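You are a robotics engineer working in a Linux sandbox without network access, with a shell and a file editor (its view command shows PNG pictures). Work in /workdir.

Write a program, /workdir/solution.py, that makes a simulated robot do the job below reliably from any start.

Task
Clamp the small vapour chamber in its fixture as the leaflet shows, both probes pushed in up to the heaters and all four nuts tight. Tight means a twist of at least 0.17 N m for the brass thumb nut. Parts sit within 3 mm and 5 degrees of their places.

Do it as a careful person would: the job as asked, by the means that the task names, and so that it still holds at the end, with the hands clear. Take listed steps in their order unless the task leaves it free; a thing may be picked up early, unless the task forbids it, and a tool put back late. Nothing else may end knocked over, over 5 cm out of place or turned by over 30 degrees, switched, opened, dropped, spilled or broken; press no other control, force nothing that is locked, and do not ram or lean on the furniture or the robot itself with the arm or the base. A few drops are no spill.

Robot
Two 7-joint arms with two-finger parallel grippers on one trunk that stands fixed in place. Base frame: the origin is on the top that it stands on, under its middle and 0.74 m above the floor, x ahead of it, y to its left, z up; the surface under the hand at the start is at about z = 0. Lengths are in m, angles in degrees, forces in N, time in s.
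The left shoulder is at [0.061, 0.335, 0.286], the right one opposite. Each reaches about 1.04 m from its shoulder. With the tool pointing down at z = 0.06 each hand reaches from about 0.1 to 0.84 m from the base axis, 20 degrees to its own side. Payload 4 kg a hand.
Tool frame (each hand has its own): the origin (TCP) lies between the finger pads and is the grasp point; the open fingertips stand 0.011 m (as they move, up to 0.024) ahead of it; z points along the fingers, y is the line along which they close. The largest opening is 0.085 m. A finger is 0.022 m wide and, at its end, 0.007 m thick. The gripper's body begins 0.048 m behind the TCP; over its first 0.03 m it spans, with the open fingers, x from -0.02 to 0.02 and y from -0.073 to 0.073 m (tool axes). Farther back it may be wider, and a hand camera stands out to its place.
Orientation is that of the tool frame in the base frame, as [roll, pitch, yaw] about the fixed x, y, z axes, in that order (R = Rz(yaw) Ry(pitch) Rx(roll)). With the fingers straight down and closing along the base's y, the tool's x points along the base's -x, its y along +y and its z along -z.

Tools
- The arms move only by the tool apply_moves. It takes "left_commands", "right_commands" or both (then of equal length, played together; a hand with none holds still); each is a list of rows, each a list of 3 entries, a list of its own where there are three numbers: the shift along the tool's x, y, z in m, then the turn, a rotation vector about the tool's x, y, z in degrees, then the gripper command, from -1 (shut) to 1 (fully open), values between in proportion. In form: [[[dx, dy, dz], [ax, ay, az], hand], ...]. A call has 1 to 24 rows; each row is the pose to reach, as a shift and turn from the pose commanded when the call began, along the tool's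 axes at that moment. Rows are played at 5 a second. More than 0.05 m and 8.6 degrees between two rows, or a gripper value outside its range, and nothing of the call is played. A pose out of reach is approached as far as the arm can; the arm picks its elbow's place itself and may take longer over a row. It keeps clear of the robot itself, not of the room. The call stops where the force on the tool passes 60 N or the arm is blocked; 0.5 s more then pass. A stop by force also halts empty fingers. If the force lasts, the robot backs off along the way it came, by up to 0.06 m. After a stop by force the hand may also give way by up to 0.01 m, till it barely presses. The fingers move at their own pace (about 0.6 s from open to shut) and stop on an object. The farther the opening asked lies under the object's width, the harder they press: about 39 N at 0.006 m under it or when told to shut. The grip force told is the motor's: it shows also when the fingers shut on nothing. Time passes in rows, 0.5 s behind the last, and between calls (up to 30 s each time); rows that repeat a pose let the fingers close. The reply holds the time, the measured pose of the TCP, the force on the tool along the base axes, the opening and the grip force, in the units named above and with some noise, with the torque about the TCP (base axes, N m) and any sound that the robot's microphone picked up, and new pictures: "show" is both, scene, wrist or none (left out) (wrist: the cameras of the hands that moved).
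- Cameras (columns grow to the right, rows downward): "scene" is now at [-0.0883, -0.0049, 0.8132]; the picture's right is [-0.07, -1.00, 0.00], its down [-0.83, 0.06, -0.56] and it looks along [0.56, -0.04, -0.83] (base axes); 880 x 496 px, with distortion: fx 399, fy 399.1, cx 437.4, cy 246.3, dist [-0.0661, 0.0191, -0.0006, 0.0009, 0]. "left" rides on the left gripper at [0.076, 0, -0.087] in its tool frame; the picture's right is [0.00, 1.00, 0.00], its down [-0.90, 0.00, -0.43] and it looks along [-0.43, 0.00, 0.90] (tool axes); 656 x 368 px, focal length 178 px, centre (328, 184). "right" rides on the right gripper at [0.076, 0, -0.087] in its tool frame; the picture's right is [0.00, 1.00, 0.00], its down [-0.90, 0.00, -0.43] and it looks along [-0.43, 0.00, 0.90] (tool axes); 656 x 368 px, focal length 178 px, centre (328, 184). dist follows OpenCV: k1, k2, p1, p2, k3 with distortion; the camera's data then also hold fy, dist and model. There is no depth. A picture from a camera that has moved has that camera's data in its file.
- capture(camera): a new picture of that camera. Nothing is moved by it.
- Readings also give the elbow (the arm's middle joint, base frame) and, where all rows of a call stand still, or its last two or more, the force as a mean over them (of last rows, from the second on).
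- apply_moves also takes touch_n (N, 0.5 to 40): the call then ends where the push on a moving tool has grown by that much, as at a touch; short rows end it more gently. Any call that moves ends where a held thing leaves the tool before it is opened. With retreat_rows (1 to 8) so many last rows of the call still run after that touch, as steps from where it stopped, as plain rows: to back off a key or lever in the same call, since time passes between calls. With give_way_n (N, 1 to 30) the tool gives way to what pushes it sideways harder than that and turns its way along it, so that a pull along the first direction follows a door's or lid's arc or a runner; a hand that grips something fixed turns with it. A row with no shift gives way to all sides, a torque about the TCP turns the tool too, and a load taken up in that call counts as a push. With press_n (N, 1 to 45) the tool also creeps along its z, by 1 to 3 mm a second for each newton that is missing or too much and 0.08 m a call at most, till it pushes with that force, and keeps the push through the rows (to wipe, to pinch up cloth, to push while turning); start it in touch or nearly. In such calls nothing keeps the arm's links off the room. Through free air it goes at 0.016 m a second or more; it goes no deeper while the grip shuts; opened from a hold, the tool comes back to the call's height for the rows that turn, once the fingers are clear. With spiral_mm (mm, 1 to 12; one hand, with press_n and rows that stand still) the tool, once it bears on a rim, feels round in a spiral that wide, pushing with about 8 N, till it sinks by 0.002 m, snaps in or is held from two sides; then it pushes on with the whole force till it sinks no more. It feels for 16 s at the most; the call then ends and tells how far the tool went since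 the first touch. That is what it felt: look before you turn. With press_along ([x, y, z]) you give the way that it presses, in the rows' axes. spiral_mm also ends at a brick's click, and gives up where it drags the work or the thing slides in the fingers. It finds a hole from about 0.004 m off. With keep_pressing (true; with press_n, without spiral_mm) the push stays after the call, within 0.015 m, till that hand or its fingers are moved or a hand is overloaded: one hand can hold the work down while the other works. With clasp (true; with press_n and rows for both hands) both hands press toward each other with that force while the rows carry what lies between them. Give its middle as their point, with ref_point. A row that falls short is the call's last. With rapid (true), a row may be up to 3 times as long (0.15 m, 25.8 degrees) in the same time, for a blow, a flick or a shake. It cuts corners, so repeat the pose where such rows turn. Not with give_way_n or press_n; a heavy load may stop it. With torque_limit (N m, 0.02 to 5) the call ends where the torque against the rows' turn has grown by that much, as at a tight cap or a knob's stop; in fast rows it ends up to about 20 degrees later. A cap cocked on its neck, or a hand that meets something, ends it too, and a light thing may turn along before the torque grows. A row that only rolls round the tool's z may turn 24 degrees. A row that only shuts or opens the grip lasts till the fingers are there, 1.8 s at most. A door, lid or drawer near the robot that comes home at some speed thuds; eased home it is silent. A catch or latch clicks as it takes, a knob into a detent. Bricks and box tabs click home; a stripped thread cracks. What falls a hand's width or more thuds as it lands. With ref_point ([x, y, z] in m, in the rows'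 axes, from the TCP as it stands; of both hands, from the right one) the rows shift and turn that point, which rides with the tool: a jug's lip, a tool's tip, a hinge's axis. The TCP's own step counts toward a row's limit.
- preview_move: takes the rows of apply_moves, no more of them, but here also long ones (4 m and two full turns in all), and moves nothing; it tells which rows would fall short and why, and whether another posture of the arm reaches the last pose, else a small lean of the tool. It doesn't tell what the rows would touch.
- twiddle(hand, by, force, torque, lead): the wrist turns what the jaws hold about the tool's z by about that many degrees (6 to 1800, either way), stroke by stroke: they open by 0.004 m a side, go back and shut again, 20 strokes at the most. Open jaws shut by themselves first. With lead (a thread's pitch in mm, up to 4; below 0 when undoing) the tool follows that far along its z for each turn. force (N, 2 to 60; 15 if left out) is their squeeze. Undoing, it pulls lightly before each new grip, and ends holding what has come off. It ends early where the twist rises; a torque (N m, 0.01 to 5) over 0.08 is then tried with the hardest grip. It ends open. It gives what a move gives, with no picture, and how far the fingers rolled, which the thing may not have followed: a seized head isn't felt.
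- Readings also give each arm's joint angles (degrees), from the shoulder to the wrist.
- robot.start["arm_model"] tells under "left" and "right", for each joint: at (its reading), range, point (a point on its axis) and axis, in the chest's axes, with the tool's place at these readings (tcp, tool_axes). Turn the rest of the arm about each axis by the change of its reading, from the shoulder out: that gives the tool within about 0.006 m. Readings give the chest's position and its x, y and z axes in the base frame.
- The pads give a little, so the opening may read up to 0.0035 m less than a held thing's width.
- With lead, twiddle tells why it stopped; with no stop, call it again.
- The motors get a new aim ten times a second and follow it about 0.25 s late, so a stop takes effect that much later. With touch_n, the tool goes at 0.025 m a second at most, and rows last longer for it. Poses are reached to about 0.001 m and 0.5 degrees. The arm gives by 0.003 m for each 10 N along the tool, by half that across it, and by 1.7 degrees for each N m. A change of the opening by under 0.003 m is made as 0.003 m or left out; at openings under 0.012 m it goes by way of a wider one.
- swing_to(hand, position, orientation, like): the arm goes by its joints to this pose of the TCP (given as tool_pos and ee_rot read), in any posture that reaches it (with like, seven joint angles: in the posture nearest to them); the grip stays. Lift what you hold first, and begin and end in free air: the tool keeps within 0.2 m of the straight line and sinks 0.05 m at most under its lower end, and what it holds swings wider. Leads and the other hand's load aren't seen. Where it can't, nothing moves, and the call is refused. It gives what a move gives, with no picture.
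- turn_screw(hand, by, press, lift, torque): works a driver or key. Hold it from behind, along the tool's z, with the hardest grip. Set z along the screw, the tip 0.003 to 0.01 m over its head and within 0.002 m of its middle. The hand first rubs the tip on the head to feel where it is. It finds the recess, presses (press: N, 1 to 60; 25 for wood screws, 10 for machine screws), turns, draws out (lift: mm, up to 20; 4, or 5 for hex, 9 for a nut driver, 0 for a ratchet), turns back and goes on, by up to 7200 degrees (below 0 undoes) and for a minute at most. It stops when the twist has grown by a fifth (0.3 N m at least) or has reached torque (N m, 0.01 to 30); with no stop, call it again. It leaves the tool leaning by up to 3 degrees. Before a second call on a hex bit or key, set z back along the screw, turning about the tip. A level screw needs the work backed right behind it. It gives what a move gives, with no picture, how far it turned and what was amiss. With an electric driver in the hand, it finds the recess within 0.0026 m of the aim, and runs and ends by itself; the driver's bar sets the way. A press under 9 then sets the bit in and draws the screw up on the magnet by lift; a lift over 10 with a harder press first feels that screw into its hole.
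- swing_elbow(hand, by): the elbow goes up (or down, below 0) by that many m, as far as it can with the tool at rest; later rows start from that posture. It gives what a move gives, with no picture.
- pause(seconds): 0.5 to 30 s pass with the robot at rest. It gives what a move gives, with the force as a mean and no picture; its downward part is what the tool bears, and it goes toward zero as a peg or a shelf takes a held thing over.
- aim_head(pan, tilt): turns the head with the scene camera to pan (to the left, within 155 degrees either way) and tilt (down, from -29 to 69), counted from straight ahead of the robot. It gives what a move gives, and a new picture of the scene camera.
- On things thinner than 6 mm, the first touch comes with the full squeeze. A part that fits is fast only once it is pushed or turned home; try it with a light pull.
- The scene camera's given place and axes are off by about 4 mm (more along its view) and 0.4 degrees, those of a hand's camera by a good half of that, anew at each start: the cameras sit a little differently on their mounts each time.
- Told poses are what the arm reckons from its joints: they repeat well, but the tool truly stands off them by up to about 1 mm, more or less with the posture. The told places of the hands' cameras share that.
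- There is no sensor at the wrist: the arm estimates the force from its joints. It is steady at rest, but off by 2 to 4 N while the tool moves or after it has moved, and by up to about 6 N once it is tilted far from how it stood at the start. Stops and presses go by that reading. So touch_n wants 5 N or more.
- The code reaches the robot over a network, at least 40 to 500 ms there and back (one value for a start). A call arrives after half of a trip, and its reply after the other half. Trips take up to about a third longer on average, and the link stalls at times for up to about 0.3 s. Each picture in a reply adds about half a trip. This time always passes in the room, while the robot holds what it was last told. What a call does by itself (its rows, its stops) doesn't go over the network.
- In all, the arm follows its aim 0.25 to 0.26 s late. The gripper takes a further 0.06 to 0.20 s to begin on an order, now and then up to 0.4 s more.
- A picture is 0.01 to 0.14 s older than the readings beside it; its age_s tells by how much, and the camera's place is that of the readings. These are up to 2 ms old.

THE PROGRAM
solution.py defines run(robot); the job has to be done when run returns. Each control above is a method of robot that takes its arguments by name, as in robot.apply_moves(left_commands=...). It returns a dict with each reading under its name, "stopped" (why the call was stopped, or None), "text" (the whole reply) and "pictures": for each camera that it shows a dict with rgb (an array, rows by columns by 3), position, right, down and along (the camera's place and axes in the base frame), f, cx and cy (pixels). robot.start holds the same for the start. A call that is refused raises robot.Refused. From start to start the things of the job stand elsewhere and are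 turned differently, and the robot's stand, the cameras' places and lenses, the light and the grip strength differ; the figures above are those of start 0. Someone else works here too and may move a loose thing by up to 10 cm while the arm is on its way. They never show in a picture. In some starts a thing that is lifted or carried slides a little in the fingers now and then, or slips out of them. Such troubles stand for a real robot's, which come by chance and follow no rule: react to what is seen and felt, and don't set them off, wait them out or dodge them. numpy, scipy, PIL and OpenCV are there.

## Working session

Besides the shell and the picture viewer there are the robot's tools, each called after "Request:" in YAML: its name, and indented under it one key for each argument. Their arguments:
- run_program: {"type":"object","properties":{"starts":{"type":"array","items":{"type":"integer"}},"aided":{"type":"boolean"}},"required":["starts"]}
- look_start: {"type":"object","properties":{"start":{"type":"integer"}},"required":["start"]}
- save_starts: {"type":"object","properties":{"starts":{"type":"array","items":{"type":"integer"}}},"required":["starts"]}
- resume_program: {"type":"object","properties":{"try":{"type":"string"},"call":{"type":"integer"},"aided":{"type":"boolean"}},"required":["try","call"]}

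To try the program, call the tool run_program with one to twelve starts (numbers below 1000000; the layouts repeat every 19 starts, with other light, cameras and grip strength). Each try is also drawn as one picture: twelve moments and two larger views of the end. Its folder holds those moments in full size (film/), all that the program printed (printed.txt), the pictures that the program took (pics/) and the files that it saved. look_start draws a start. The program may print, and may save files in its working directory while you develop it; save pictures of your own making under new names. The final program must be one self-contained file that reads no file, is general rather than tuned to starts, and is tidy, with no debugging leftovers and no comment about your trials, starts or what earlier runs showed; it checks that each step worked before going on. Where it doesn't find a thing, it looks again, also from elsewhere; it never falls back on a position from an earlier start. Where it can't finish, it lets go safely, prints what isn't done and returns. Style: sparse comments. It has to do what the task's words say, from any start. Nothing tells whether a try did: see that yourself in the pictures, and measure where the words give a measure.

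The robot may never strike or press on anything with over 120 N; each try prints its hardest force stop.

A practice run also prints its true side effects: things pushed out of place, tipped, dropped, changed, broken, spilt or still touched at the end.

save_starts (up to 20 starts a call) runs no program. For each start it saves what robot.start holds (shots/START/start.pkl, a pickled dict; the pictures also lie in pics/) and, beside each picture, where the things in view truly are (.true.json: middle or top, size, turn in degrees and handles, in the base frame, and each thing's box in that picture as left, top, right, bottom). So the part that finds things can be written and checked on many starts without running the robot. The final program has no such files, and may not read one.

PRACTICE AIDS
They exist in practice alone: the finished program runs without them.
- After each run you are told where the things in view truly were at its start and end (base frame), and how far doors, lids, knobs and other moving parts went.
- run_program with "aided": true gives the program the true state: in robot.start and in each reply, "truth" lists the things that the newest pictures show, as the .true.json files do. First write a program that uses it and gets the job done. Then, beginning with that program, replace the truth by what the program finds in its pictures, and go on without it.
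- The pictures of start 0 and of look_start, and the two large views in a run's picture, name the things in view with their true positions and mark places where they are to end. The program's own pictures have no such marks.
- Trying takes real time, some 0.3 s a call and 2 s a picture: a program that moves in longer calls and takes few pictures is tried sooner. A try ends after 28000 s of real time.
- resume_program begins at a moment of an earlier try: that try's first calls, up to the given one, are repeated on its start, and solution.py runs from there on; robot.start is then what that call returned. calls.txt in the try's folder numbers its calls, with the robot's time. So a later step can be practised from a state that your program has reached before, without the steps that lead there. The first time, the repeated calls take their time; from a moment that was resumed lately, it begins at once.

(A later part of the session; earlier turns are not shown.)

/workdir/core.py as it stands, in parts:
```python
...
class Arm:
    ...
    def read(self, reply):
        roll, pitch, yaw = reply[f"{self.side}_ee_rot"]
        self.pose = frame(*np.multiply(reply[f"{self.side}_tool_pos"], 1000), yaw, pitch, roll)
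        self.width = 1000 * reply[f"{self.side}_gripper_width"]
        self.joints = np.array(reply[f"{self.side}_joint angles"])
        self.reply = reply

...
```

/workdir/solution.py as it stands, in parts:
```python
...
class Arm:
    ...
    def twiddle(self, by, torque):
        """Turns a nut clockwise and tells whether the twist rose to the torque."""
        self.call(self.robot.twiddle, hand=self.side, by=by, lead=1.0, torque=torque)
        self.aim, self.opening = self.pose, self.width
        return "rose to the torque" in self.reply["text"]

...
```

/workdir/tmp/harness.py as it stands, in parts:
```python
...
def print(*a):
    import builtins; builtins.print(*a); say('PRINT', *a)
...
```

```bash
cd /workdir; cat src/c_motion.py src/e_bench.py; cat tmp/harness.py
```

```text
# ---------------------------------------------------------------- arms

DOWN = np.diag([-1.0, 1, -1, 1])
CAMERA = frame(75.7, 0, -86.3) @ frame(pitch=-25.5) @ frame(yaw=90)
WIDEST = 85
SAFE_HEIGHT = 370
UPPER_ARM, FOREARM, WRIST = 421, 314, 309.5
TRUNK = np.array([box((-70, 45), (-35, 35), (0, 900)), box((-55, 55), (-50, 50), (0, 25))])
PALM = [box((-38, 38), (-38, 38), (-130, -66)), box((-45, 45), (-45, 45), (-WRIST - 40, -130)),
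        box((38, 106), (-23, 23), (-124, -78)), box((-58, -38), (-25, 25), (-128, -78)),
        box((38, 90), (-48, 48), (-192, -133))]


class Trouble(Exception):
    """A step did not go as it should."""


def tool(x, y, z, yaw, pitch=0.0):
    return frame(x, y, z, yaw, -pitch) @ DOWN


def backed(pose, by):
    return pose @ frame(z=-by)


def tips(width):
    """How far the fingertips stand ahead of the TCP."""
    return np.sqrt(57.15 ** 2 - (width / 2 - 5.4) ** 2) - 32.7


@functools.lru_cache(maxsize=32)
def hand(width):
    """The gripper as boxes in the tool frame; the first two are the pads."""
    half, tip = width / 2, tips(width)
    finger = [(11, half, half + 7.5, tip - 38, tip), (9, half + 7.5, half + 15, tip - 38, tip - 5),
              (19, half, half + 31, tip - 58, tip - 38)]
    return np.array([box((-x, x), (s * a, s * b), (top, end)) for x, a, b, top, end in finger for s in (1, -1)]
                    + [box((-20, 20), (-max(63, half + 31), max(63, half + 31)), (-90, min(-48, tip - 58)))] + PALM)


def pad_edges(width):
    """The edges of the open pads that stand out in a hand's own picture."""
    tip = tips(width) + 0.6
    ends = [((-10.8, 0, -33), (-10.8, 0, -3)), ((-8, 0, 0), (8.5, 0, 0)), ((10.6, 1.6, -33), (10.6, 1.6, -3)),
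            ((10.6, 0.7, 0), (10.6, 6, 0)), ((10.6, 2.2, -36.9), (10.6, 6, -36.9))]
    return Shape([], [], [(np.add(e, (0, width / 2, tip)) * (1, s, 1), X) for e in ends for s in (1, -1)])


def blend(a, b, share, spin=0.0):
    """The pose that share of the way from a to b, with so many degrees of the way as a turn about the upright."""
    rest = turn_between(a, moved(b, turn=-spin * Z))
    return moved(moved(a, share * (b - a)[:3, 3], share * rest), turn=share * spin * Z)


def between(a, b, step=45.0, spin=0.0):
    """Poses on the straight way from a to b, a row apart."""
    turn = abs(spin) + norm(turn_between(a, moved(b, turn=-spin * Z)))
    count = int(max(1, np.ceil(norm((b - a)[:3, 3]) / step), np.ceil(turn / 8)))
    return [blend(a, b, k / count, spin) for k in range(1, count + 1)]


class Arm:
    """One arm. It keeps the commanded pose, since rows count from that."""

    def __init__(self, robot, side):
        self.robot, self.side = robot, side
        self.sign = 1 if side == "left" else -1
        self.shoulder = 1000 * np.add(robot.start["arm_model"][side]["point"][1], robot.start["chest position"])
        self.column = frame(*self.shoulder)[None] @ box((-48, 48), (-48, 48), (-self.shoulder[2], 50))
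        self.home = tool(430, self.sign * 560, SAFE_HEIGHT, self.sign * 210)
        self.mounts, self.shunned = [], []
        self.load, self.holding = NO_BOXES, 0
        self.read(robot.start)
        self.aim, self.opening = self.pose, min(WIDEST, self.width)

    def read(self, reply):
        roll, pitch, yaw = reply[f"{self.side}_ee_rot"]
        self.pose = frame(*np.multiply(reply[f"{self.side}_tool_pos"], 1000), yaw, pitch, roll)
        self.width = 1000 * reply[f"{self.side}_gripper_width"]
        self.joints = np.array(reply[f"{self.side}_joint angles"])
        self.reply = reply

    def call(self, control, **arguments):
        try:
            self.read(control(**arguments))
        except self.robot.Refused as refusal:
            raise Trouble(f"the robot refused a call ({refusal})") from refusal

    def rows(self, poses):
        grip = float(np.clip(2 * self.opening / WIDEST - 1, -1, 1))
        rows, turn = [], np.zeros(3)
        for step in inv(self.aim) @ np.array(poses):
            short = turn_between(np.eye(4), step)
            turn = min(short, short * (1 - 360 / max(norm(short), 1e-9)), key=lambda t: norm(t - turn))
            rows.append([(step[:3, 3] / 1000).tolist(), turn.tolist(), grip])
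        return {f"{self.side}_commands": rows}

    def play(self, poses, **options):
        """Goes through the poses and tells whether it got to the last."""
        for first in range(0, len(poses), 20):
            some = poses[first:first + 20]
            self.call(self.robot.apply_moves, **self.rows(some), **options)
            off = norm(self.pose[:3, 3] - some[-1][:3, 3]) > 8 or norm(turn_between(self.pose, some[-1])) > 3
            if self.reply["stopped"] or off or "press_n" in options:
                self.aim = self.pose
                return False
            self.aim = some[-1]
        return True

    def move(self, pose, step=45.0, **options):
        return self.play(between(self.aim, pose, step) + [pose], **options)

    def settle(self, pose, within=0.4):
        """Goes to a pose in free air, works off what is left of the way, and counts from there."""
        if norm((pose - self.aim)[:3, 3]) > 0.1:
            self.move(pose, 20)
        for _ in range(3):
            off, turn = (pose - self.pose)[:3, 3], turn_between(self.pose, pose)
            if norm(off * (1, 1, 0.6)) > within or norm(turn) > 0.5:
                share = np.clip(1 - 0.3 / (norm(off) + 1e-9), 0.6, 1)
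                self.move(moved(self.aim, share * off, turn * (norm(turn) > 0.5)))
        self.aim = pose

    def feel(self, goal, force, near=1.0):
        """Goes toward the goal till it is near or a touch has stopped it twice in one place."""
        for _ in range(5):
            start = self.pose[:3, 3]
            if self.move(goal, 4, touch_n=force) or min(norm(self.pose[:3, 3] - start) / 0.8,
                                                        norm((goal - self.pose)[:3, 3]) / near) < 1:
                break

    def drop_load(self):
        self.load, self.holding = NO_BOXES, 0

    def check_load(self):
        if self.holding and (self.width < self.holding - 7 or "left the tool" in str(self.reply["stopped"])):
            self.drop_load()
            raise Trouble("the part has slipped out of the fingers")

    def swing(self, pose):
        like = [-self.sign * heading(pose[:3, 3] - self.shoulder), 20, 0, 95, 0, 65, self.sign * (180 - self.roll(pose))]
        angles = Rotation.from_matrix(pose[:3, :3]).as_euler("xyz", degrees=True)
        with contextlib.suppress(Trouble):
            self.call(self.robot.swing_to, hand=self.side, position=(pose[:3, 3] / 1000).tolist(), orientation=angles.tolist(), like=like)
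            self.aim = self.pose

    def twiddle(self, by, torque):
        """Turns a nut clockwise and tells whether the twist rose to the torque."""
        self.call(self.robot.twiddle, hand=self.side, by=by, lead=1.0, torque=torque)
        self.aim, self.opening = self.pose, self.width
        return "rose to the torque" in self.reply["text"]

    def grip(self, opening):
        self.opening = opening
        self.play([self.aim] * 2)

    def look(self):
        """A picture from the hand. With the fingers wide open it also shows how the camera sits on its mount."""
        view = View(self.robot.capture(camera=self.side)["pictures"][self.side])
        view.tool = view.pose @ inv(CAMERA)
        view.tool[:3, 3] = self.pose[:3, 3]
        if self.width > WIDEST - 0.3 and len(self.mounts) < 7:
            pads, view.pose = pad_edges(self.width), CAMERA
            shifts = np.concatenate([lattice(6, 0.5) + z * Z for z in range(-8, 9)]) @ CAMERA[:3, :3].T
            seen = fit(pads, best_match(pads, [np.eye(4)], shifts, view), [view], (3, 3, 3, 0, 0, 0), 1.5)
            self.mounts += [-seen[:3, 3]] * (support(pads, seen, view) > 0.5)
        view.pose = view.tool @ moved(CAMERA, np.median(self.mounts, 0) if self.mounts else 0)
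        view.screens = view.tool @ hand(self.width)[:7]
        return view

    def links(self, pose):
        """The elbow, at its highest, and the wrist for a pose of the tool."""
        wrist = apply(pose, -WRIST * Z)
        span = norm(wrist - self.shoulder)
        along = (wrist - self.shoulder) / span
        up = Z - along * along[2] - 1e-3 * X
        middle = np.clip((span ** 2 + UPPER_ARM ** 2 - FOREARM ** 2) / (2 * span), -UPPER_ARM, UPPER_ARM)
        return self.shoulder + middle * along + np.sqrt(UPPER_ARM ** 2 - middle ** 2) * up / norm(up), wrist

    def slack(self, pose):
        """How far, in mm or degrees, a pose lies within the arm's reach."""
        elbow, wrist = self.links(pose)
        span = norm(wrist - self.shoulder)
        bend = np.degrees(np.arccos(np.clip((wrist - elbow) @ pose[:3, 2] / FOREARM, -1, 1)))
        outward = (wrist - self.shoulder)[:2]
        lean = (elbow - self.shoulder)[:2] @ outward / norm(outward)
        slack = min(span - 255, 726 - span, 3 * (113 - bend), lean - 55)
        return min(slack, 3 * (gap(self.limbs(pose), TRUNK) - 5)) if slack > -50 else slack

    def limbs(self, pose):
        elbow, wrist = self.links(pose)
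        return np.array([beam(self.shoulder, elbow, 95, 95), beam(elbow, wrist, 85, 85)])

    def roll(self, pose):
        """About where the last joint stands for a pose, from 0 to 360 over its range."""
        return (yaw_of(pose) - heading(apply(pose, -WRIST * Z) - self.shoulder)) % 360

    def spin(self, a, b):
        """The turn about the upright from pose a to pose b that keeps the last joint within its range."""
        start = self.roll(a) + 360 * round((180 - self.sign * self.joints[6] - self.roll(a)) / 360)
        swing = wrap(heading(apply(b, -WRIST * Z) - self.shoulder) - heading(apply(a, -WRIST * Z) - self.shoulder))
        return self.roll(b) - start + swing

    def reaches(self, poses):
        """Whether the robot's own preview passes these poses."""
        for count in (24, 12, 6):
            some = poses[::-max(1, -(-len(poses) // count))][::-1]
            try:
                return f"{self.side} hand would fall short" not in self.robot.preview_move(**self.rows(some))
            except self.robot.Refused:
                continue
        return False


# ---------------------------------------------------------------- the bench

class Step:
    """A part's seat in the fixture, how far it goes in from which side, and how much of that is thread."""

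    def __init__(self, name, kind, seat, depth, way=Z, thread=0.0):
        self.name, self.kind, self.seat, self.depth, self.way, self.thread = name, kind, seat, depth, way, thread


STEPS = ([Step("cradle", "cradle", frame(0, 0, 21, 90), 35.5)]
         + [Step(f"heater {n}", "heater", frame(0, y, 29.5), 12) for n, y in enumerate(POCKETS, 1)]
         + [Step(f"probe {n}", "probe", frame(-73.5, y, 20.3), 16, -X) for n, y in enumerate(POCKETS, 1)]
         + [Step("chamber", "chamber", frame(0, 0, 43.25, -90), 6.5), Step("heat sink", "sink", frame(0, 0, 49, 90), 43)]
         + [Step(f"sleeve {n}", "sleeve", frame(x, y, 66), 35) for n, (x, y) in enumerate(STUDS, 1)]
         + [Step(f"nut {n}", "nut", frame(x, y, 87.5), 9, thread=6.5) for n, (x, y) in enumerate(STUDS, 1)])
RIDING = frame(z=2.7, pitch=-10)
COVERS = {"heater": "chamber", "probe": None, "chamber": "sink", "sleeve": "nut"}


class Bench:
    """What is known of the bench: the fixture, the leaflet, the loose parts and the steps that are done."""

    def __init__(self, fixture, leaflet, columns):
        self.fixture, self.leaflet, self.columns = fixture, leaflet, columns
        self.loose, self.done, self.duds = [], [], []
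        self.cells = apply(fixture, lattice(480, 10))
        self.bare = np.zeros(len(self.cells), bool)

    def open_steps(self, kind=None):
        return [step for step in STEPS if step not in self.done and kind in (None, step.kind)]

    def exposed(self):
        """The steps that a mishap could undo: their parts show, with nothing on top."""
        kinds = {step.kind for step in self.done}
        return [step for step in self.done[::-1] if step.kind in COVERS and COVERS[step.kind] not in kinds]

    def seat(self, step):
        return self.fixture @ step.seat

    def way(self, step):
        return self.fixture[:3, :3] @ step.way

    def fitted(self, steps):
        return np.concatenate([NO_BOXES] + [self.seat(step) @ SHAPES[step.kind].boxes for step in steps])

    def room(self, without=None):
        parts = [p for kind in NEEDED for n, p in enumerate(self.candidates(kind))
                 if p is not without and (p.sure or p.score > 0.25 and n < len(self.open_steps(kind)))]
        return np.concatenate([self.fixture @ np.r_[PLATE.boxes, REST, BESIDE], self.fitted(self.done),
                               self.leaflet @ LEAFLET.boxes] + [p.boxes for p in parts])

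    def on_fixture(self, spots, margin=0.0):
        x, y, _ = np.moveaxis(np.abs(apply(inv(self.fixture @ frame(-23)), spots)), -1, 0)
        return (x < 75 + margin) & (y < 90 + margin) | (x < 14) & (y < 116)

    def on_bench(self, spots):
        """Whether spots lie on the bench, before the leaflet and clear of the robot."""
        x, y, _ = np.moveaxis(apply(inv(self.leaflet), spots), -1, 0)
        behind = (x > 210) | (x > 20) & (abs(y) < 205)
        x, y, _ = np.moveaxis(apply(inv(self.fixture), spots), -1, 0)
        apart = norm(spots[..., None, :2] - self.columns, axis=-1).min(-1)
        return ~behind & (x > -440) & (abs(y) < BENCH_EDGE - 15) & (apart > 62)

    def open_mat(self, spot):
        return self.on_bench(spot) and not self.on_fixture(spot)

    def ground(self, spots):
        """How high the things reach that a part at these spots may lie on."""
        return np.select([self.on_fixture(spots, 20), self.on_bench(spots)], [STUD_TOP, 20], -np.inf)

    def note(self, view):
        """Brings the list of loose parts up to date with a picture, and tells which of them it shows."""
        known = view.cover(np.r_[view.screens, self.fixture @ PLATE.boxes[:2], self.fixture @ REST[:1]]) > 0
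        view = view.behind(self.fixture @ PLATE.boxes[:1], self.fitted(self.done), self.leaflet @ LEAFLET.boxes[:1])
        self.bare |= view.sees(self.cells) & view.has("mat", self.cells)
        found = [seen_again(p, view) for p in self.loose
                 if view.sees(p.spot[None])[0] and view.pixel(p.spot) < CLOSE and not self.on_fixture(p.spot, 15)]
        for kind in NEEDED:
            for spot, yaw in proposals(view, kind, known & (COLOUR[kind] in ("pale", "black"))) if self.open_steps(kind) else ():
                if self.open_mat(spot) and view.pixel(spot) < 3.5 and view.sees(spot[None] * (1, 1, 2))[0]:
                    found.append(recognise(kind, spot, yaw, view))
        found = sifted(p for p in found if p.studied or p.kind == "chamber" or gap(p.boxes[:1], self.fixture @ REST) > -1)
        self.loose = [old for old in self.loose if not old.gone(view)
                      and not any(old.overlaps(new) and new.merit + 0.1 > old.merit for new in found)]
        self.loose += [new for new in found if not any(new.overlaps(old) for old in self.loose)]
        return found

    def add(self, part):
        self.forget(part)
        self.loose.append(part)

    def forget(self, part):
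        self.loose = [p for p in self.loose if not p.overlaps(part) or p.kind != part.kind and p.sure]

    def trust(self, part):
        return part.merit - 0.3 * sum(kind == part.kind and norm(spot - part.spot) < 30 for kind, spot in self.duds)

    def candidates(self, kind):
        """The loose parts of a kind, the surest first."""
        return sorted((p for p in self.loose if p.kind == kind), key=lambda p: -self.trust(p))

    def strays(self):
        """The parts that lie astray on the fixture, the topmost first."""
        parts = [p for p in self.loose if p.studied and self.on_fixture(p.spot, 15) and self.trust(p) > 0]
        return sorted(parts, key=lambda p: -p.spot[2])

    def standing_out(self, part, step):
        """How far a part that has entered a seat still stands out of it; None if it has not entered.

        Deep in its seat a part cannot lie askew, so there more is put down to the pictures.
        """
        seat, way = self.seat(step), self.way(step)
        offset = part.spot - seat[:3, 3]
        out = offset @ way
        turn = norm(turn_between(nearest_twin(part.kind, part.pose, seat), seat))
        askew = max(turn / (7 if SYMMETRY[part.kind] else 12), norm(offset - out * way) / 2.5, -out / 3)
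        return out if part.kind == step.kind and out < step.depth + 1 and askew < 1 + (out < step.depth - 20) else None

    def study(self, kind, spot, views):
        """The part of this kind that the views show near a spot, apart from the things that are known."""
        parts = [p for other in NEEDED for p in self.candidates(other)[:len(self.open_steps(other)) - (other == kind)]
                 if p.sure and (other != kind or p.on_mat and norm(p.spot - spot) > 15)]
        things = [(p.boxes, p.kind) for p in parts] + [(self.fitted([step]), step.kind) for step in self.done]
        things = [(boxes, "shiny" if other in (*SHINY, kind) else COLOUR[other]) for boxes, other in things]
        things += [(self.fixture @ PLATE.boxes[:2], "pale"), (self.fixture @ np.r_[PLATE.screens, REST], "shiny"),
                   (self.leaflet @ LEAFLET.boxes[:1], "shiny"), (TRUNK, "shiny")]
        boxes, looks = np.concatenate([boxes for boxes, _ in things]), [look for boxes, look in things for _ in boxes]
        blots = [blot(kind, view, boxes, looks) for view in views]
        screens = self.fitted(self.done), self.fixture @ np.r_[PLATE.boxes[:1], PLATE.screens], self.leaflet @ LEAFLET.boxes[:1]
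        views = [view.behind(*screens) for view in views]
        seats = [moved(self.seat(step), out * self.way(step)) @ (RIDING if self.rides(step, views) else np.eye(4))
                 for step in self.open_steps(kind) for out in np.arange(0, step.depth, 2.5)]
        return study(kind, spot, views, blots, seats * int(self.on_fixture(spot, 60)),
                     np.r_[boxes, self.fixture[None] @ box((-900, 900), (-900, 900), (-50, 0))], self.ground)

    def rides(self, step, views):
        """Whether the needle of a probe shows on top of the cradle, where it should run inside."""
        strip = apply(self.seat(step), lattice(1, 0.25, 3 * X, 2.5 * Y) + (53, 0, 10.5))
        bare = [(view.has("red", strip) | view.has("copper", strip)).mean() for view in views if view.sees(strip).all()]
        return step.kind == "probe" and max(bare, default=1) < 0.8

    def sits(self, step, views):
        """Whether pictures show the part in its seat; None if they cannot tell."""
        seat, shape = self.seat(step), SHAPES[step.kind]
        later = self.fitted(s for s in self.done if STEPS.index(s) > STEPS.index(step))
        views = [view.behind(later, *(part.boxes for part in self.strays())) for view in views]
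        views = [view for view in views if view.sees(upper_face(step.kind, seat)).mean() > 0.6]
        if not views:
            return None
        poses = [fit(shape, moved(seat, out * self.way(step)), views, (1.5, 1.5, 1.5 * (len(views) > 1), 0, 0, 1.5), 2)
                 for out in ((0, 3, 6, 9) if step.kind == "probe" and len(views) > 1 else (0,))]
        pose = max(poses, key=lambda p: sum(support(shape, p, view) for view in views))
        out = (pose - seat)[:3, 3] @ self.way(step)
        edges = max(support(shape, pose, view) for view in views)
        colour = np.mean([coloured(step.kind, pose, view) for view in views])
        cradle = np.mean([view.has("red", upper_face(step.kind, pose)).mean() for view in views]) > 0.7
        return bool(edges > (0.5 if step.kind == "sleeve" else 0.3) and colour > 0.55 and norm((pose - seat)[:3, 3]) < 3.8
                    and not (step.kind == "heater" and cradle or step.kind == "probe" and out > 2.6 or self.rides(step, views)))

    def free_spots(self, part):
        """Spots of mat where there may be room for a part, those on its way to the fixture first."""
        room, size = self.room(part), part.shape.half[:2].min() + 28
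        spots = [apply(self.fixture, s) for s in lattice(360, 30) - 23 * X if -200 < s[0] < 100]
        for spot in sorted(spots, key=lambda s: norm(s - part.spot) + 1.3 * norm(s - self.fixture[:3, 3])):
            if self.open_mat(spot) and gap(frame(*spot)[None] @ box((-size, size), (-size, size), (0, 30)), room) > 5:
                yield spot

    def has_room(self, part, place):
        """Whether a part in that place would lie apart from other things, on what has been seen to be bare mat."""
        under = norm((self.cells - place[:3, 3])[:, :2], axis=1) < norm(part.shape.half[:2]) + 15
        return self.bare[under].mean() > 0.9 and gap(place @ part.shape.boxes, self.room(part)) > 18


import pickle, time, sys, traceback
np.set_printoptions(precision=1, suppress=True, linewidth=200)
LOG, STATE = [], {'t': 0.0, 'n': 0}
def print(*a):
    import builtins; builtins.print(*a); say('PRINT', *a)
def say(*a):
    import builtins
    with open('trace.txt', 'a') as f: builtins.print(f"{STATE['n']:4d} {STATE['t']:6.1f}", *a, file=f)
def rel(a, b):
    d = inv(a) @ b
    return np.r_[d[:3, 3], turn_between(np.eye(4), d)]
def brief(x):
    if isinstance(x, Arm): return x.side[0].upper()
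    if isinstance(x, Step): return x.name
    if isinstance(x, Part): return f'{x.kind}{x.spot} y{yaw_of(x.pose):.0f} t{tilt_of(x.pose):.0f} s{x.score:.2f} p{x.pixel:.1f}' + 'S' * bool(x.studied)
    if isinstance(x, Plan): return f'<{brief(x.arm)} c{x.cost:.1f} {brief(x.part)} w{x.grasp.width} t{slant(x.pick@x.grasp.offset):.0f},{slant(x.place@x.grasp.offset):.0f} {x.step.name if x.step else "via"+brief(x.place)}{" ENTERED"*x.entered}>'
    if isinstance(x, np.ndarray) and x.shape == (4, 4): return f'{x[:3, 3]}y{yaw_of(x):.0f}t{tilt_of(x):.0f}'
    if isinstance(x, np.ndarray) and x.size < 8: return str(x)
    if isinstance(x, (str, int, float, bool, np.bool_, type(None))): return str(x)[:12]
    return ''
class Spy:
    def __init__(self, robot): self.r = robot; self.start = robot.start; self.Refused = robot.Refused
    def __getattr__(self, name):
        def call(**k):
            STATE['n'] += 1
            try: r = STATE.get('inject', lambda r, name, k: None)(self.r, name, k) or getattr(self.r, name)(**k)
            except self.r.Refused as e:
                say('REFUSED', name, str(e)[:200]); raise
            STATE['t'] = r.get('time', STATE['t']); STATE['reply'] = r
            odd = {a: b for a, b in r.items() if not a.startswith(('left', 'right', 'chest', 'head', 'time', 'text', 'pictures', 'truth', 'stopped', 'taken'))}
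            if name == 'preview_move':
                if 'every row' not in r['text']: say('PREVIEW', r['text'][:220].replace('\n', ' '))
            elif r.get('stopped') or odd:
                s = 'left' if 'left_commands' in k or k.get('hand') == 'left' else 'right'
                if not ('touch_n' in k and 'as was asked' in str(r['stopped']) and not odd):
                    say('  .', name, str(r.get('stopped'))[:160], str(odd)[:300], r.get(s + '_tool_pos'), r.get(s + '_force'), r.get(s + '_moment'), r.get(s + '_gripper_width'))
            if name in ('swing_to', 'aim_head'): say('  .', name, k)
            return r
        return call
def traced(cls, name, after=None):
    f = getattr(cls, name)
    def g(self, *a, **k):
        t0 = time.process_time()
        try: r = f(self, *a, **k)
        except Trouble as e:
            say('TROUBLE in', name, e); raise
        text = after(self, r, *a) if after else ' '.join(map(brief, a)) + ' -> ' + brief(r)
        if text: say(name, text, f'cpu{time.process_time() - t0:.0f}' * (time.process_time() - t0 > 3))
        return r
    setattr(cls, name, g)
def logged(self, view):
    job = STATE['job']; fr = sys._getframe(2); names = []
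    plan = None
    while fr:
        if fr.f_code.co_name not in ('g', 'look', 'call'): names.append(fr.f_code.co_name)
        plan = plan or fr.f_locals.get('plan')
        fr = fr.f_back
    LOG.append(dict(tag='/'.join(names[:4]), n=STATE['n'], side=self.side, told=view.tool @ CAMERA, pose=view.pose, tool=view.tool, width=self.width,
                    truth=STATE['reply'].get('truth'), fixture=job.bench.fixture, leaflet=job.bench.leaflet, done=[s.name for s in job.bench.done],
                    loose=[(p.kind, p.pose, p.score, p.pixel, p.studied) for p in job.bench.loose],
                    plan=plan and dict(kind=plan.part.kind, pick=plan.pick, place=plan.place, held=plan.held.copy(), step=plan.step and plan.step.name)))
    pickle.dump(LOG, open('log.pkl', 'wb'))
def census(job):
    return ' '.join(f'{k}:' + ','.join(f'{p.score:.1f}' for p in job.bench.candidates(k) if p.score > 0.25) for k in NEEDED)
def instrument():
    traced(Arm, 'look', logged)
    traced(Arm, 'feel', lambda s, r, goal, *a: norm(rel(goal, s.pose)[:3]) > 4.2 and f'{rel(goal, s.pose)} F{s.reply[s.side + "_force"]}')
    traced(Job, 'gauge', lambda s, r, arm: f'{brief(arm)} {brief(s.bench.fixture)} leaflet {brief(s.bench.leaflet)} mount {np.median(arm.mounts, 0)} {census(s)}')
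    traced(Job, 'plan', lambda s, r, part, *a: brief(r) if r else 'NONE ' + brief(part))
    traced(Job, 'agrees', lambda s, r, plan, part, v: (not r or part.score < 0.6) and f'{r} {brief(part)}')
    traced(Job, 'take', lambda s, r, plan: f'w{plan.arm.width:.1f} held {rel(inv(plan.grasp.offset), plan.held)} j{plan.arm.joints.round()}')
    traced(Job, 'check_hold', lambda s, r, plan: norm(rel(inv(plan.grasp.offset), plan.held)) > 1.2 and f'w{plan.arm.width:.1f} {rel(inv(plan.grasp.offset), plan.held)}')
    traced(Job, 'insert', lambda s, r, plan: f'{plan.step.name} {rel(plan.place, plan.arm.pose @ plan.held)}')
    for n in ('glance', 'follow', 'straighten', 'audit', 'nudge'): traced(Job, n)
    for n in ('set_down', 'put_aside', 'screw'): traced(Job, n, lambda *a: '.')
    traced(Job, 'go', lambda *a: None)
    traced(Bench, 'sits', lambda s, r, step, v: None if r or r is None else f'{step.name} False')
    def studied(s, part, kind, spot, views):
        F = lambda c: apply(inv(s.fixture), c).round()
        near = [f"{F(np.multiply(t['centre'], 1000))}t{t['tilt']}" for t in STATE['reply'].get('truth') or [] if t['name'].endswith(kind) and norm(np.multiply(t['centre'], 1000)[:2] - spot[:2]) < 200]
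        mid = part and apply(part.pose, dict(probe=(24, 0, 0), chamber=(7, 0, 0), sink=(0, 0, 12)).get(kind, (0, 0, 0)))
        return f'{kind} {spot} ' + (f'F{F(mid)}t{np.degrees(np.arccos(np.clip(part.pose[2, 2], -1, 1))):.0f} s{part.score:.2f}' if part else 'NONE') + ' TRUTH ' + ' '.join(near)
    traced(Bench, 'study', studied)
    init = Job.__init__
    def keep(self, robot): init(self, robot); STATE['job'] = self
    Job.__init__ = keep
plain_run = run
def run(robot):
    instrument()
    try: plain_run(Spy(robot))
    except Exception: say(traceback.format_exc()); print(traceback.format_exc()[-600:])
    say('END cpu', round(time.process_time()))
```

```bash
cd /workdir; cat runs/024_start110/printed.txt; grep -n -i twiddle runs/024_start110/calls.txt; ls runs/024_start110 runs/024_start110/film; ls runs/024_start110/pics | wc -l
```

```text
The probe 1 is not seen in its seat.
Trying again: the chamber does not go in.
The probe 1 is not seen in its seat.
Trying again: the part has slipped out of the fingers.
Trying again: the part has slipped out of the fingers.
Trying again: the part has slipped out of the fingers.
Trying again: the part has slipped out of the fingers.
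Trying again: the fingers closed to 16 mm on the nut.
The probe 2 is not seen in its seat.
Trying again: the probe is caught.
Trying again: the part has slipped out of the fingers.
Trying again: the part has slipped out of the fingers.
Trying again: the fingers closed to 0 mm on the probe.
Trying again: the part has slipped out of the fingers.
The probe 1 is not seen in its seat.
The stack is built and clamped.
1035:1035 1610.6 s twiddle
1036:1036 1672.3 s twiddle
1037:1037 1708.3 s twiddle
1059:1059 1789.0 s twiddle
1060:1060 1801.1 s twiddle
1104:1104 1927.6 s twiddle
1105:1105 1999.0 s twiddle
1106:1106 2035.0 s twiddle
1133:1133 2112.3 s twiddle
1147:1147 2146.7 s twiddle
1161:1161 2181.9 s twiddle
1175:1175 2212.3 s twiddle
1189:1189 2246.8 s twiddle
1204:1204 2278.4 s twiddle
1218:1218 2328.6 s twiddle
1232:1232 2359.9 s twiddle
1246:1246 2429.0 s twiddle
runs/024_start110:
calls.txt
film
film.png
pics
printed.txt
solution.py

runs/024_start110/film:
00_0s.png
01_59s.png
02_137s.png
03_213s.png
04_412s.png
05_642s.png
06_884s.png
07_1091s.png
08_1489s.png
09_1928s.png
10_2560s.png
11_2802s.png
620
```

```bash
cd /workdir; sed -n '1030,1140p' runs/024_start110/calls.txt | awk '{printf "%s:%s:%s  ", $1,$2,$4} NR%6==0{print ""}'; echo; ls runs/024_start110/pics | grep png | tail -60 | tr '\n' ' '; cat dv.py
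```

```text
1030:1543.8:capture  1031:1545.0:apply_moves  1032:1546.1:apply_moves  1033:1547.2:apply_moves  1034:1548.6:apply_moves  1035:1610.6:twiddle  
1036:1672.3:twiddle  1037:1708.3:twiddle  1038:1709.4:apply_moves  1039:1711.1:apply_moves  1040:1712.6:apply_moves  1041:1712.7:capture  
1042:1713.3:preview_move  1043:1716.2:apply_moves  1044:1716.4:capture  1045:1717.7:preview_move  1046:1717.9:preview_move  1047:1719.2:apply_moves  
1048:1722.1:apply_moves  1049:1723.3:apply_moves  1050:1723.5:capture  1051:1724.9:apply_moves  1052:1729.0:apply_moves  1053:1729.2:capture  
1054:1730.4:apply_moves  1055:1731.5:apply_moves  1056:1732.6:apply_moves  1057:1733.6:apply_moves  1058:1735.1:apply_moves  1059:1789.0:twiddle  
1060:1801.1:twiddle  1061:1802.2:apply_moves  1062:1803.6:apply_moves  1063:1805.1:apply_moves  1064:1805.3:capture  1065:1808.8:preview_move  
1066:1812.9:apply_moves  1067:1813.3:preview_move  1068:1818.1:apply_moves  1069:1819.6:apply_moves  1070:1819.8:capture  1071:1820.5:preview_move  
1072:1820.7:preview_move  1073:1821.8:apply_moves  1074:1824.9:apply_moves  1075:1826.0:apply_moves  1076:1827.1:apply_moves  1077:1828.5:apply_moves  
1078:1828.7:capture  1079:1830.1:apply_moves  1080:1832.4:apply_moves  1081:1834.0:apply_moves  1082:1835.2:apply_moves  1083:1836.5:apply_moves  
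1084:1838.2:apply_moves  1085:1839.8:apply_moves  1086:1840.3:preview_move  1087:1845.2:apply_moves  1088:1846.8:apply_moves  1089:1847.0:capture  
1090:1848.4:preview_move  1091:1848.6:preview_move  1092:1849.7:apply_moves  1093:1852.6:apply_moves  1094:1854.2:apply_moves  1095:1854.4:capture  
1096:1855.8:apply_moves  1097:1860.5:apply_moves  1098:1861.4:apply_moves  1099:1861.6:capture  1100:1862.8:apply_moves  1101:1863.9:apply_moves  
1102:1865.0:apply_moves  1103:1866.2:apply_moves  1104:1927.6:twiddle  1105:1999.0:twiddle  1106:2035.0:twiddle  1107:2036.1:apply_moves  
1108:2037.6:apply_moves  1109:2039.1:apply_moves  1110:2039.2:capture  1111:2039.7:preview_move  1112:2044.4:apply_moves  1113:2045.7:apply_moves  
1114:2046.8:apply_moves  1115:2047.0:preview_move  1116:2050.2:apply_moves  1117:2050.4:capture  1118:2051.7:preview_move  1119:2051.9:preview_move  
1120:2053.2:apply_moves  1121:2056.1:apply_moves  1122:2057.1:apply_moves  1123:2058.6:apply_moves  1124:2058.8:capture  1125:2060.2:apply_moves  
1126:2064.7:apply_moves  1127:2064.8:capture  1128:2066.1:apply_moves  1129:2067.1:apply_moves  1130:2068.2:apply_moves  1131:2069.3:apply_moves  
1132:2070.6:apply_moves  1133:2112.3:twiddle  1134:2113.4:apply_moves  1135:2114.9:apply_moves  1136:2116.4:apply_moves  1137:2116.6:capture  
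1138:2117.0:preview_move  1139:2121.7:apply_moves  1140:2125.0:apply_moves  
753_right.png 756_right.png 759_right.png 762_right.png 767_right.png 773_right.png 776_right.png 779_right.png 782_right.png 785_right.png 790_right.png 796_right.png 799_right.png 802_right.png 806_right.png 809_right.png 817_right.png 822_right.png 825_right.png 828_right.png 831_right.png 834_right.png 839_right.png 845_right.png 848_right.png 851_right.png 855_right.png 858_right.png 865_right.png 870_right.png 873_right.png 876_right.png 879_right.png 882_right.png 887_right.png 893_right.png 896_right.png 899_right.png 902_right.png 905_right.png 911_right.png 921_right.png 924_right.png 927_right.png 930_right.png 935_right.png 940_right.png 943_right.png 946_right.png 949_right.png 952_right.png 957_right.png 962_right.png 966_right.png 972_right.png 985_left.png 988_left.png 991_left.png 994_left.png 997_left.png import sys; sys.path.insert(0,'/workdir')
from core import *
import pickle,json,glob,os
np.set_printoptions(precision=2,suppress=True,linewidth=200)
def rel(a, b):
    d = inv(a) @ b
    return np.r_[d[:3, 3], turn_between(np.eye(4), d)]
def picture(f):
    p=json.load(open(f[:-4]+'.json')); p['rgb']=cv2.imread(f)[...,::-1].copy(); return p
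def logs(run):
    run=glob.glob(f'/workdir/runs/{run}*')[0]
    L=pickle.load(open(run+'/log.pkl','rb'))
    fs=sorted(f for f in glob.glob(run+'/pics/*.png') if not os.path.basename(f).startswith('000_') and 'scene' not in f)
    fs.sort(key=lambda f:int(os.path.basename(f).split('_')[0]))
    pos=np.array([json.load(open(f[:-4]+'.json'))['position'] for f in fs])*1e3; k=0
    for e in L:
        while norm(pos[k]-e['told'][:3,3])>3: k+=1
        e['file']=fs[k]; k+=1
    return L
def view(e):
    p=picture(e['file']); v=View(p,e['tool']@hand(e['width'])[:7]); v.told,v.pose,v.tool,v.rgb=e['told'],e['pose'],e['tool'],p['rgb']; return v
def show(v,centre,r=60,s=5,marks=(),gamma=1.,flip=True,ry=None):
    ry=ry or r
    u0,v0=np.round(v.project(np.array([centre],float))[0]).astype(int)-(r,ry)
    im=cv2.warpAffine(np.ascontiguousarray(v.rgb[...,::-1]),np.array([[s,0,-u0*s],[0,s,-v0*s]],float),(2*r*s,2*ry*s),flags=cv2.INTER_CUBIC)
    im=(255*(im/255.)**gamma).astype(np.uint8)
    for k,pts in enumerate(marks):
        for p in (v.project(np.array(pts,float))-(u0,v0))*s: cv2.circle(im,tuple(np.round(p).astype(int)),1,[(255,255,0),(0,0,255),(255,0,255),(0,255,255)][k%4],-1)
    return np.ascontiguousarray(im[::-1,::-1]) if flip else im
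def grid(ims,n):
    h=max(i.shape[0] for i in ims); w=max(i.shape[1] for i in ims)
    ims=[np.pad(i,((0,h-i.shape[0]),(0,w-i.shape[1]),(0,0))) for i in ims]
    while len(ims)%n: ims.append(ims[0]*0)
    return np.vstack([np.hstack(ims[k:k+n]) for k in range(0,len(ims),n)])
def save(ims,n=2,name='a'): cv2.imwrite(f'/workdir/tmp/{name}.png',grid(ims,n))
def wire(boxes,n=14):
    C=corners(boxes); out=[]
    for c in C:
        for i in range(8):
            for b in (1,2,4):
                if not i&b: out+=list(np.linspace(c[i],c[i|b],n))
    return np.array(out)
def logs(run):
    run='/workdir/runs/'+run
    L=pickle.load(open(run+'/log.pkl','rb'))
    fs=[f for f in glob.glob(run+'/pics/*.png') if not os.path.basename(f).startswith('000_') and 'scene' not in f]
    fs.sort(key=lambda f:int(os.path.basename(f).split('_')[0]))
    pos=np.array([json.load(open(f[:-4]+'.json'))['position'] for f in fs])*1e3; k=0
    for e in L:
        while k<len(fs) and norm(pos[k]-e['told'][:3,3])>3: k+=1
        e['file']=fs[k] if k<len(fs) else None; k+=1
    return L
def at(L,n): return min(L,key=lambda e:abs(e.get('n',0)-n))
def truths(e):
    out=[]
    for t in e['truth'] or []:
        n=t['name'].split()[-1]; P=frame(*np.array(t['centre'])*1e3,t['yaw'])
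        if n=='probe': P=P@frame(yaw=90,y=-24)
        if n=='chamber': P=P@frame(-7)
        if n=='sink': P=P@frame(z=-12)
        if n!='leaflet': out.append((n,P,t))
    return out
def full(v,s=1): return cv2.resize(np.ascontiguousarray(v.rgb[::-1,::-1,::-1]),None,fx=s,fy=s,interpolation=cv2.INTER_CUBIC)
```

```bash
cd /workdir; ls runs/024_start110/pics | grep png | sort -n | awk -F_ '$1>1020' | tr '\n' ' '; cat runs/024_start110/pics/1053_*.json
```

```text
1021_left.png 1024_left.png 1027_left.png 1042_left.png 1046_left.png 1049_left.png 1058_right.png 1064_right.png 1074_right.png 1077_right.png 1080_right.png 1084_right.png 1090_right.png 1093_right.png 1106_right.png 1109_right.png 1115_right.png 1118_right.png 1130_right.png 1136_left.png 1144_left.png 1155_left.png 1161_left.png 1165_left.png 1178_left.png 1185_right.png 1192_right.png 1195_right.png 1205_right.png 1209_right.png 1214_right.png 1220_right.png 1224_right.png 1229_right.png 1234_right.png 1238_right.png 1243_right.png 1248_right.png 1252_right.png 1257_right.png 1262_right.png 1267_right.png 1273_right.png 1278_right.png 1282_right.png 1287_right.png 1292_right.png 1296_right.png 1301_right.png 1306_right.png 1310_right.png 1315_right.png 1321_right.png 1324_right.png 1327_right.png 1330_right.png 1333_right.png 1336_right.png 1339_right.png 1342_right.png 1348_right.png 1357_right.png 1360_right.png 1363_right.png 1371_left.png 1377_left.png 1385_left.png 1388_left.png 1391_left.png 1394_left.png 1400_left.png 1407_left.png 1410_left.png 1413_left.png 1425_left.png 1428_left.png 1431_left.png 1435_left.png 1446_left.png 1449_left.png 1452_left.png 1461_right.png 1468_right.png 1475_right.png 1478_right.png 1481_right.png 1485_right.png 1491_right.png 1502_right.png 1505_right.png 1509_right.png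 1512_right.png 1515_right.png 1518_right.png 1521_right.png 1524_right.png 1527_right.png 1531_right.png 1537_right.png 1547_right.png 1550_right.png 1553_right.png 1557_right.png 1563_right.png 1567_right.png 1573_right.png cat: 'runs/024_start110/pics/1053_*.json': No such file or directory
```

```bash
cd /workdir; cat > tmp/diag1.py <<'EOF'
import numpy as np
def nuts(r):
    return [(np.round(np.array(t['centre'])*1e3,1).tolist(), t.get('tilt'), t.get('yaw')) for t in r.get('truth') or [] if t['name'].endswith('nut')]
def run(robot):
    s = robot.start
    side = min(('left','right'), key=lambda h: s[h+'_gripper_width'])
    print(side, s['text'][:1500])
    r = robot.capture(camera=side); print(nuts(r))
    for by in (900, 900, 900, 360, 360):
        r = robot.twiddle(hand=side, by=by, lead=1.0, torque=0.3)
        print('TW', by, {k: v for k, v in r.items() if not k.startswith(('left','right','chest','head','text','pictures','truth')) or k.startswith(side)})
        print(r['text'][-500:])
        r = robot.capture(camera=side); print(nuts(r))
EOF
cp tmp/diag1.py solution.py
```

```text
(no output)
```

Request:
resume_program:
  try: "024_start110"
  call: 1058
  aided: true

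```text
start 110: the program ran to its end; ended at 1845 s after 11 calls; force stops 0; side effects: none; picture: runs/025_start110/film.png
truly, at the start (base frame, m): heater cradle middle [0.055, 0.181, 0.009], turned 7.0 degrees; copper heater middle [0.136, 0.119, 0.012], turned 111.0 degrees; thermocouple probe middle [0.132, 0.07, 0.008], turned 103.0 degrees; copper heater middle [0.225, 0.174, 0.012], turned 67.0 degrees; thermocouple probe middle [0.578, -0.278, 0.008], turned -101.0 degrees; small vapour chamber middle [0.407, 0.187, 0.01], turned -89.0 degrees; flanged heat sink middle [0.594, 0.322, 0.016], turned 157.0 degrees; spacer sleeve middle [0.398, -0.36, 0.013], turned 84.0 degrees; spacer sleeve middle [0.193, -0.22, 0.013], turned -114.0 degrees; spacer sleeve middle [0.407, -0.107, 0.013], turned -52.0 degrees; spacer sleeve middle [0.23, -0.333, 0.013], turned -69.0 degrees; brass thumb nut middle [0.115, -0.15, 0.009], turned 36.0 degrees; brass thumb nut middle [0.435, -0.287, 0.009], turned 60.0 degrees; brass thumb nut middle [0.309, -0.113, 0.009], turned 2.0 degrees; brass thumb nut middle [0.305, -0.237, 0.009], turned -134.0 degrees; test stack leaflet middle [0.564, 0.014, 0.133], turned -90.0 degrees
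truly, at the end (base frame, m): heater cradle middle [0.37, 0.01, 0.023], turned -90.0 degrees; thermocouple probe middle [0.32, 0.03, 0.021], turned -90.0 degrees; thermocouple probe middle [0.318, -0.012, 0.019], turned -89.0 degrees; small vapour chamber middle [0.37, 0.003, 0.046], turned -90.0 degrees; flanged heat sink middle [0.37, 0.011, 0.064], turned 90.0 degrees; spacer sleeve middle [0.342, -0.052, 0.072], turned 112.0 degrees; spacer sleeve middle [0.397, -0.052, 0.071], turned -88.0 degrees; spacer sleeve middle [0.342, 0.072, 0.067], turned -65.0 degrees; spacer sleeve middle [0.398, 0.072, 0.066], turned -68.0 degrees; brass thumb nut middle [0.115, -0.15, 0.009], turned 36.0 degrees; brass thumb nut middle [0.435, -0.287, 0.009], turned 60.0 degrees; brass thumb nut middle [0.342, 0.072, 0.088], turned 151.0 degrees; brass thumb nut middle [0.398, -0.052, 0.092], turned 139.0 degrees; test stack leaflet middle [0.564, 0.014, 0.133], turned -90.0 degrees
.0]]
head pan, tilt: [4.2, 68.1]
fingers rolled: 29.0
strokes: 2
stopped: the twist at the wrist rose to the torque asked for
[([115.0, -150.0, 9.0], 0, 36.0), ([435.0, -287.0, 9.0], 0, 60.0), ([342.0, 72.0, 88.0], 0, 154.0), ([398.0, -52.0, 93.0], 0, 154.0)]
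TW 360 {'stopped': 'the twist at the wrist rose to the torque asked for', 'time': 1832.4, 'right_tool_pos': [0.398, -0.051, 0.1131], 'right_ee_rot': [179.7, 0.3, -45.6], 'right_force': [-0.8, 1.2, 0.2], 'right_mean force': [-0.84, 1.22, 0.22], 'right_moment': [-0.17, 0.03, 0.02], 'right_gripper_width': 0.0371, 'right_finger_force': 0.0, 'right_joint angles': [51.4, 31.7, 17.7, 104.5, -13.2, 46.1, -72.5], 'right_elbow': [0.204, -0.159, 0.6428], 'fingers rolled': 1.0, 'strokes': 2}
ot: [179.7, 0.3, -45.6]
right_force: [-0.8, 1.2, 0.2]
right_mean force: [-0.84, 1.22, 0.22]
right_moment: [-0.17, 0.03, 0.02]
right_gripper_width: 0.0371
right_finger_force: 0.0
right_joint angles: [51.4, 31.7, 17.7, 104.5, -13.2, 46.1, -72.5]
right_elbow: [0.204, -0.159, 0.6428]
chest position: [-0.0, 0.0, 0.2857]
chest axes: [[1.0, 0.0, 0.0], [0.0, 1.0, 0.0], [0.0, 0.0, 1.0]]
head pan, tilt: [4.2, 68.1]
fingers rolled: 1.0
strokes: 2
stopped: the twist at the wrist rose to the torque asked for
[([115.0, -150.0, 9.0], 0, 36.0), ([435.0, -287.0, 9.0], 0, 60.0), ([342.0, 72.0, 88.0], 0, 152.0), ([398.0, -52.0, 93.0], 0, 150.0)]
TW 360 {'stopped': 'the twist at the wrist rose to the torque asked for', 'time': 1844.6, 'right_tool_pos': [0.3979, -0.051, 0.113], 'right_ee_rot': [179.9, 0.3, -57.4], 'right_force': [0.5, 1.9, -0.1], 'right_mean force': [0.51, 1.95, -0.09], 'right_moment': [-0.38, 0.19, 0.13], 'right_gripper_width': 0.0371, 'right_finger_force': 0.0, 'right_joint angles': [53.4, 31.9, 20.7, 104.8, -15.5, 46.2, -82.1], 'right_elbow': [0.198, -0.153, 0.6419], 'fingers rolled': 1.0, 'strokes': 2}
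ot: [179.9, 0.3, -57.4]
right_force: [0.5, 1.9, -0.1]
right_mean force: [0.51, 1.95, -0.09]
right_moment: [-0.38, 0.19, 0.13]
right_gripper_width: 0.0371
right_finger_force: 0.0
right_joint angles: [53.4, 31.9, 20.7, 104.8, -15.5, 46.2, -82.1]
right_elbow: [0.198, -0.153, 0.6419]
chest position: [-0.0, 0.0, 0.2857]
chest axes: [[1.0, 0.0, 0.0], [0.0, 1.0, 0.0], [0.0, 0.0, 1.0]]
head pan, tilt: [4.2, 68.1]
fingers rolled: 1.0
strokes: 2
stopped: the twist at the wrist rose to the torque asked for
[([115.0, -150.0, 9.0], 0, 36.0), ([435.0, -287.0, 9.0], 0, 60.0), ([342.0, 72.0, 88.0], 0, 151.0), ([398.0, -52.0, 92.0], 0, 139.0)]
```

```bash
cd /workdir; cp core.py solution.py; head -c 2500 runs/025_start110/printed.txt | tail -c 1800; ls runs/025_start110/pics; python3 - <<'EOF'
import json,glob
for f in sorted(glob.glob('/workdir/runs/025_start110/pics/*.true.json'))[:1]:
    print(open(f).read()[:3000])
EOF
```

```text
st axes: [[1.0, 0.0, 0.0], [0.0, 1.0, 0.0], [0.0, 0.0, 1.0]]
head pan, tilt: [4.2, 68.1]
stopped in row 3 (right hand): the force on the tool changed by as much as was asked; the commanded pose now lies on the row's line, as far along as the tool got
[([115.0, -150.0, 9.0], 0, 36.0), ([435.0, -287.0, 9.0], 0, 60.0), ([342.0, 72.0, 88.0], 0, 130.0), ([398.0, -52.0, 94.0], 0, -119.0)]
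TW 900 {'stopped': 'it turns too hard, or the strokes slip, at about 0.28 N m', 'time': 1777.0, 'right_tool_pos': [0.3982, -0.0507, 0.1134], 'right_ee_rot': [179.4, -0.2, -43.3], 'right_force': [1.5, 1.5, -0.5], 'right_mean force': [1.5, 1.44, -0.49], 'right_moment': [-0.19, 0.32, 0.08], 'right_gripper_width': 0.0382, 'right_finger_force': 0.0, 'right_joint angles': [50.1, 31.6, 15.2, 104.0, -10.5, 46.3, -72.9], 'right_elbow': [0.207, -0.1631, 0.6431], 'fingers rolled': 184.0, 'strokes': 5}
4, -0.2, -43.3]
right_force: [1.5, 1.5, -0.5]
right_mean force: [1.5, 1.44, -0.49]
right_moment: [-0.19, 0.32, 0.08]
right_gripper_width: 0.0382
right_finger_force: 0.0
right_joint angles: [50.1, 31.6, 15.2, 104.0, -10.5, 46.3, -72.9]
right_elbow: [0.207, -0.1631, 0.6431]
chest position: [-0.0, 0.0, 0.2857]
chest axes: [[1.0, 0.0, 0.0], [0.0, 1.0, 0.0], [0.0, 0.0, 1.0]]
head pan, tilt: [4.2, 68.1]
fingers rolled: 184.0
strokes: 5
stopped: it turns too hard, or the strokes slip, at about 0.28 N m
[([115.0, -150.0, 9.0], 0, 36.0), ([435.0, -287.0, 9.0], 0, 60.0), ([342.0, 72.0, 88.0], 0, 139.0), ([398.0, -52.0, 93.0], 0, -46.0)]
TW 900 {'stopped': 'the twist at the wrist rose to the torque asked for', 'time': 1806.0, 'right_tool_pos': [0.3973, -0.0507, 0.1133], 'right_ee_rot': [179.5, 0.5, -5.3], 'right_force': [0.2, 0.1, -0.7], 'right_mean force': [0.08, 0.12, -0.75], 'right_moment': [-0.08, 0.16, -0.04], 1126_right.json
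1126_right.png
1128_right.json
1128_right.png
1131_right.json
1131_right.png
1133_right.json
1133_right.png
1135_right.json
1135_right.png
1137_right.json
1137_right.png
```

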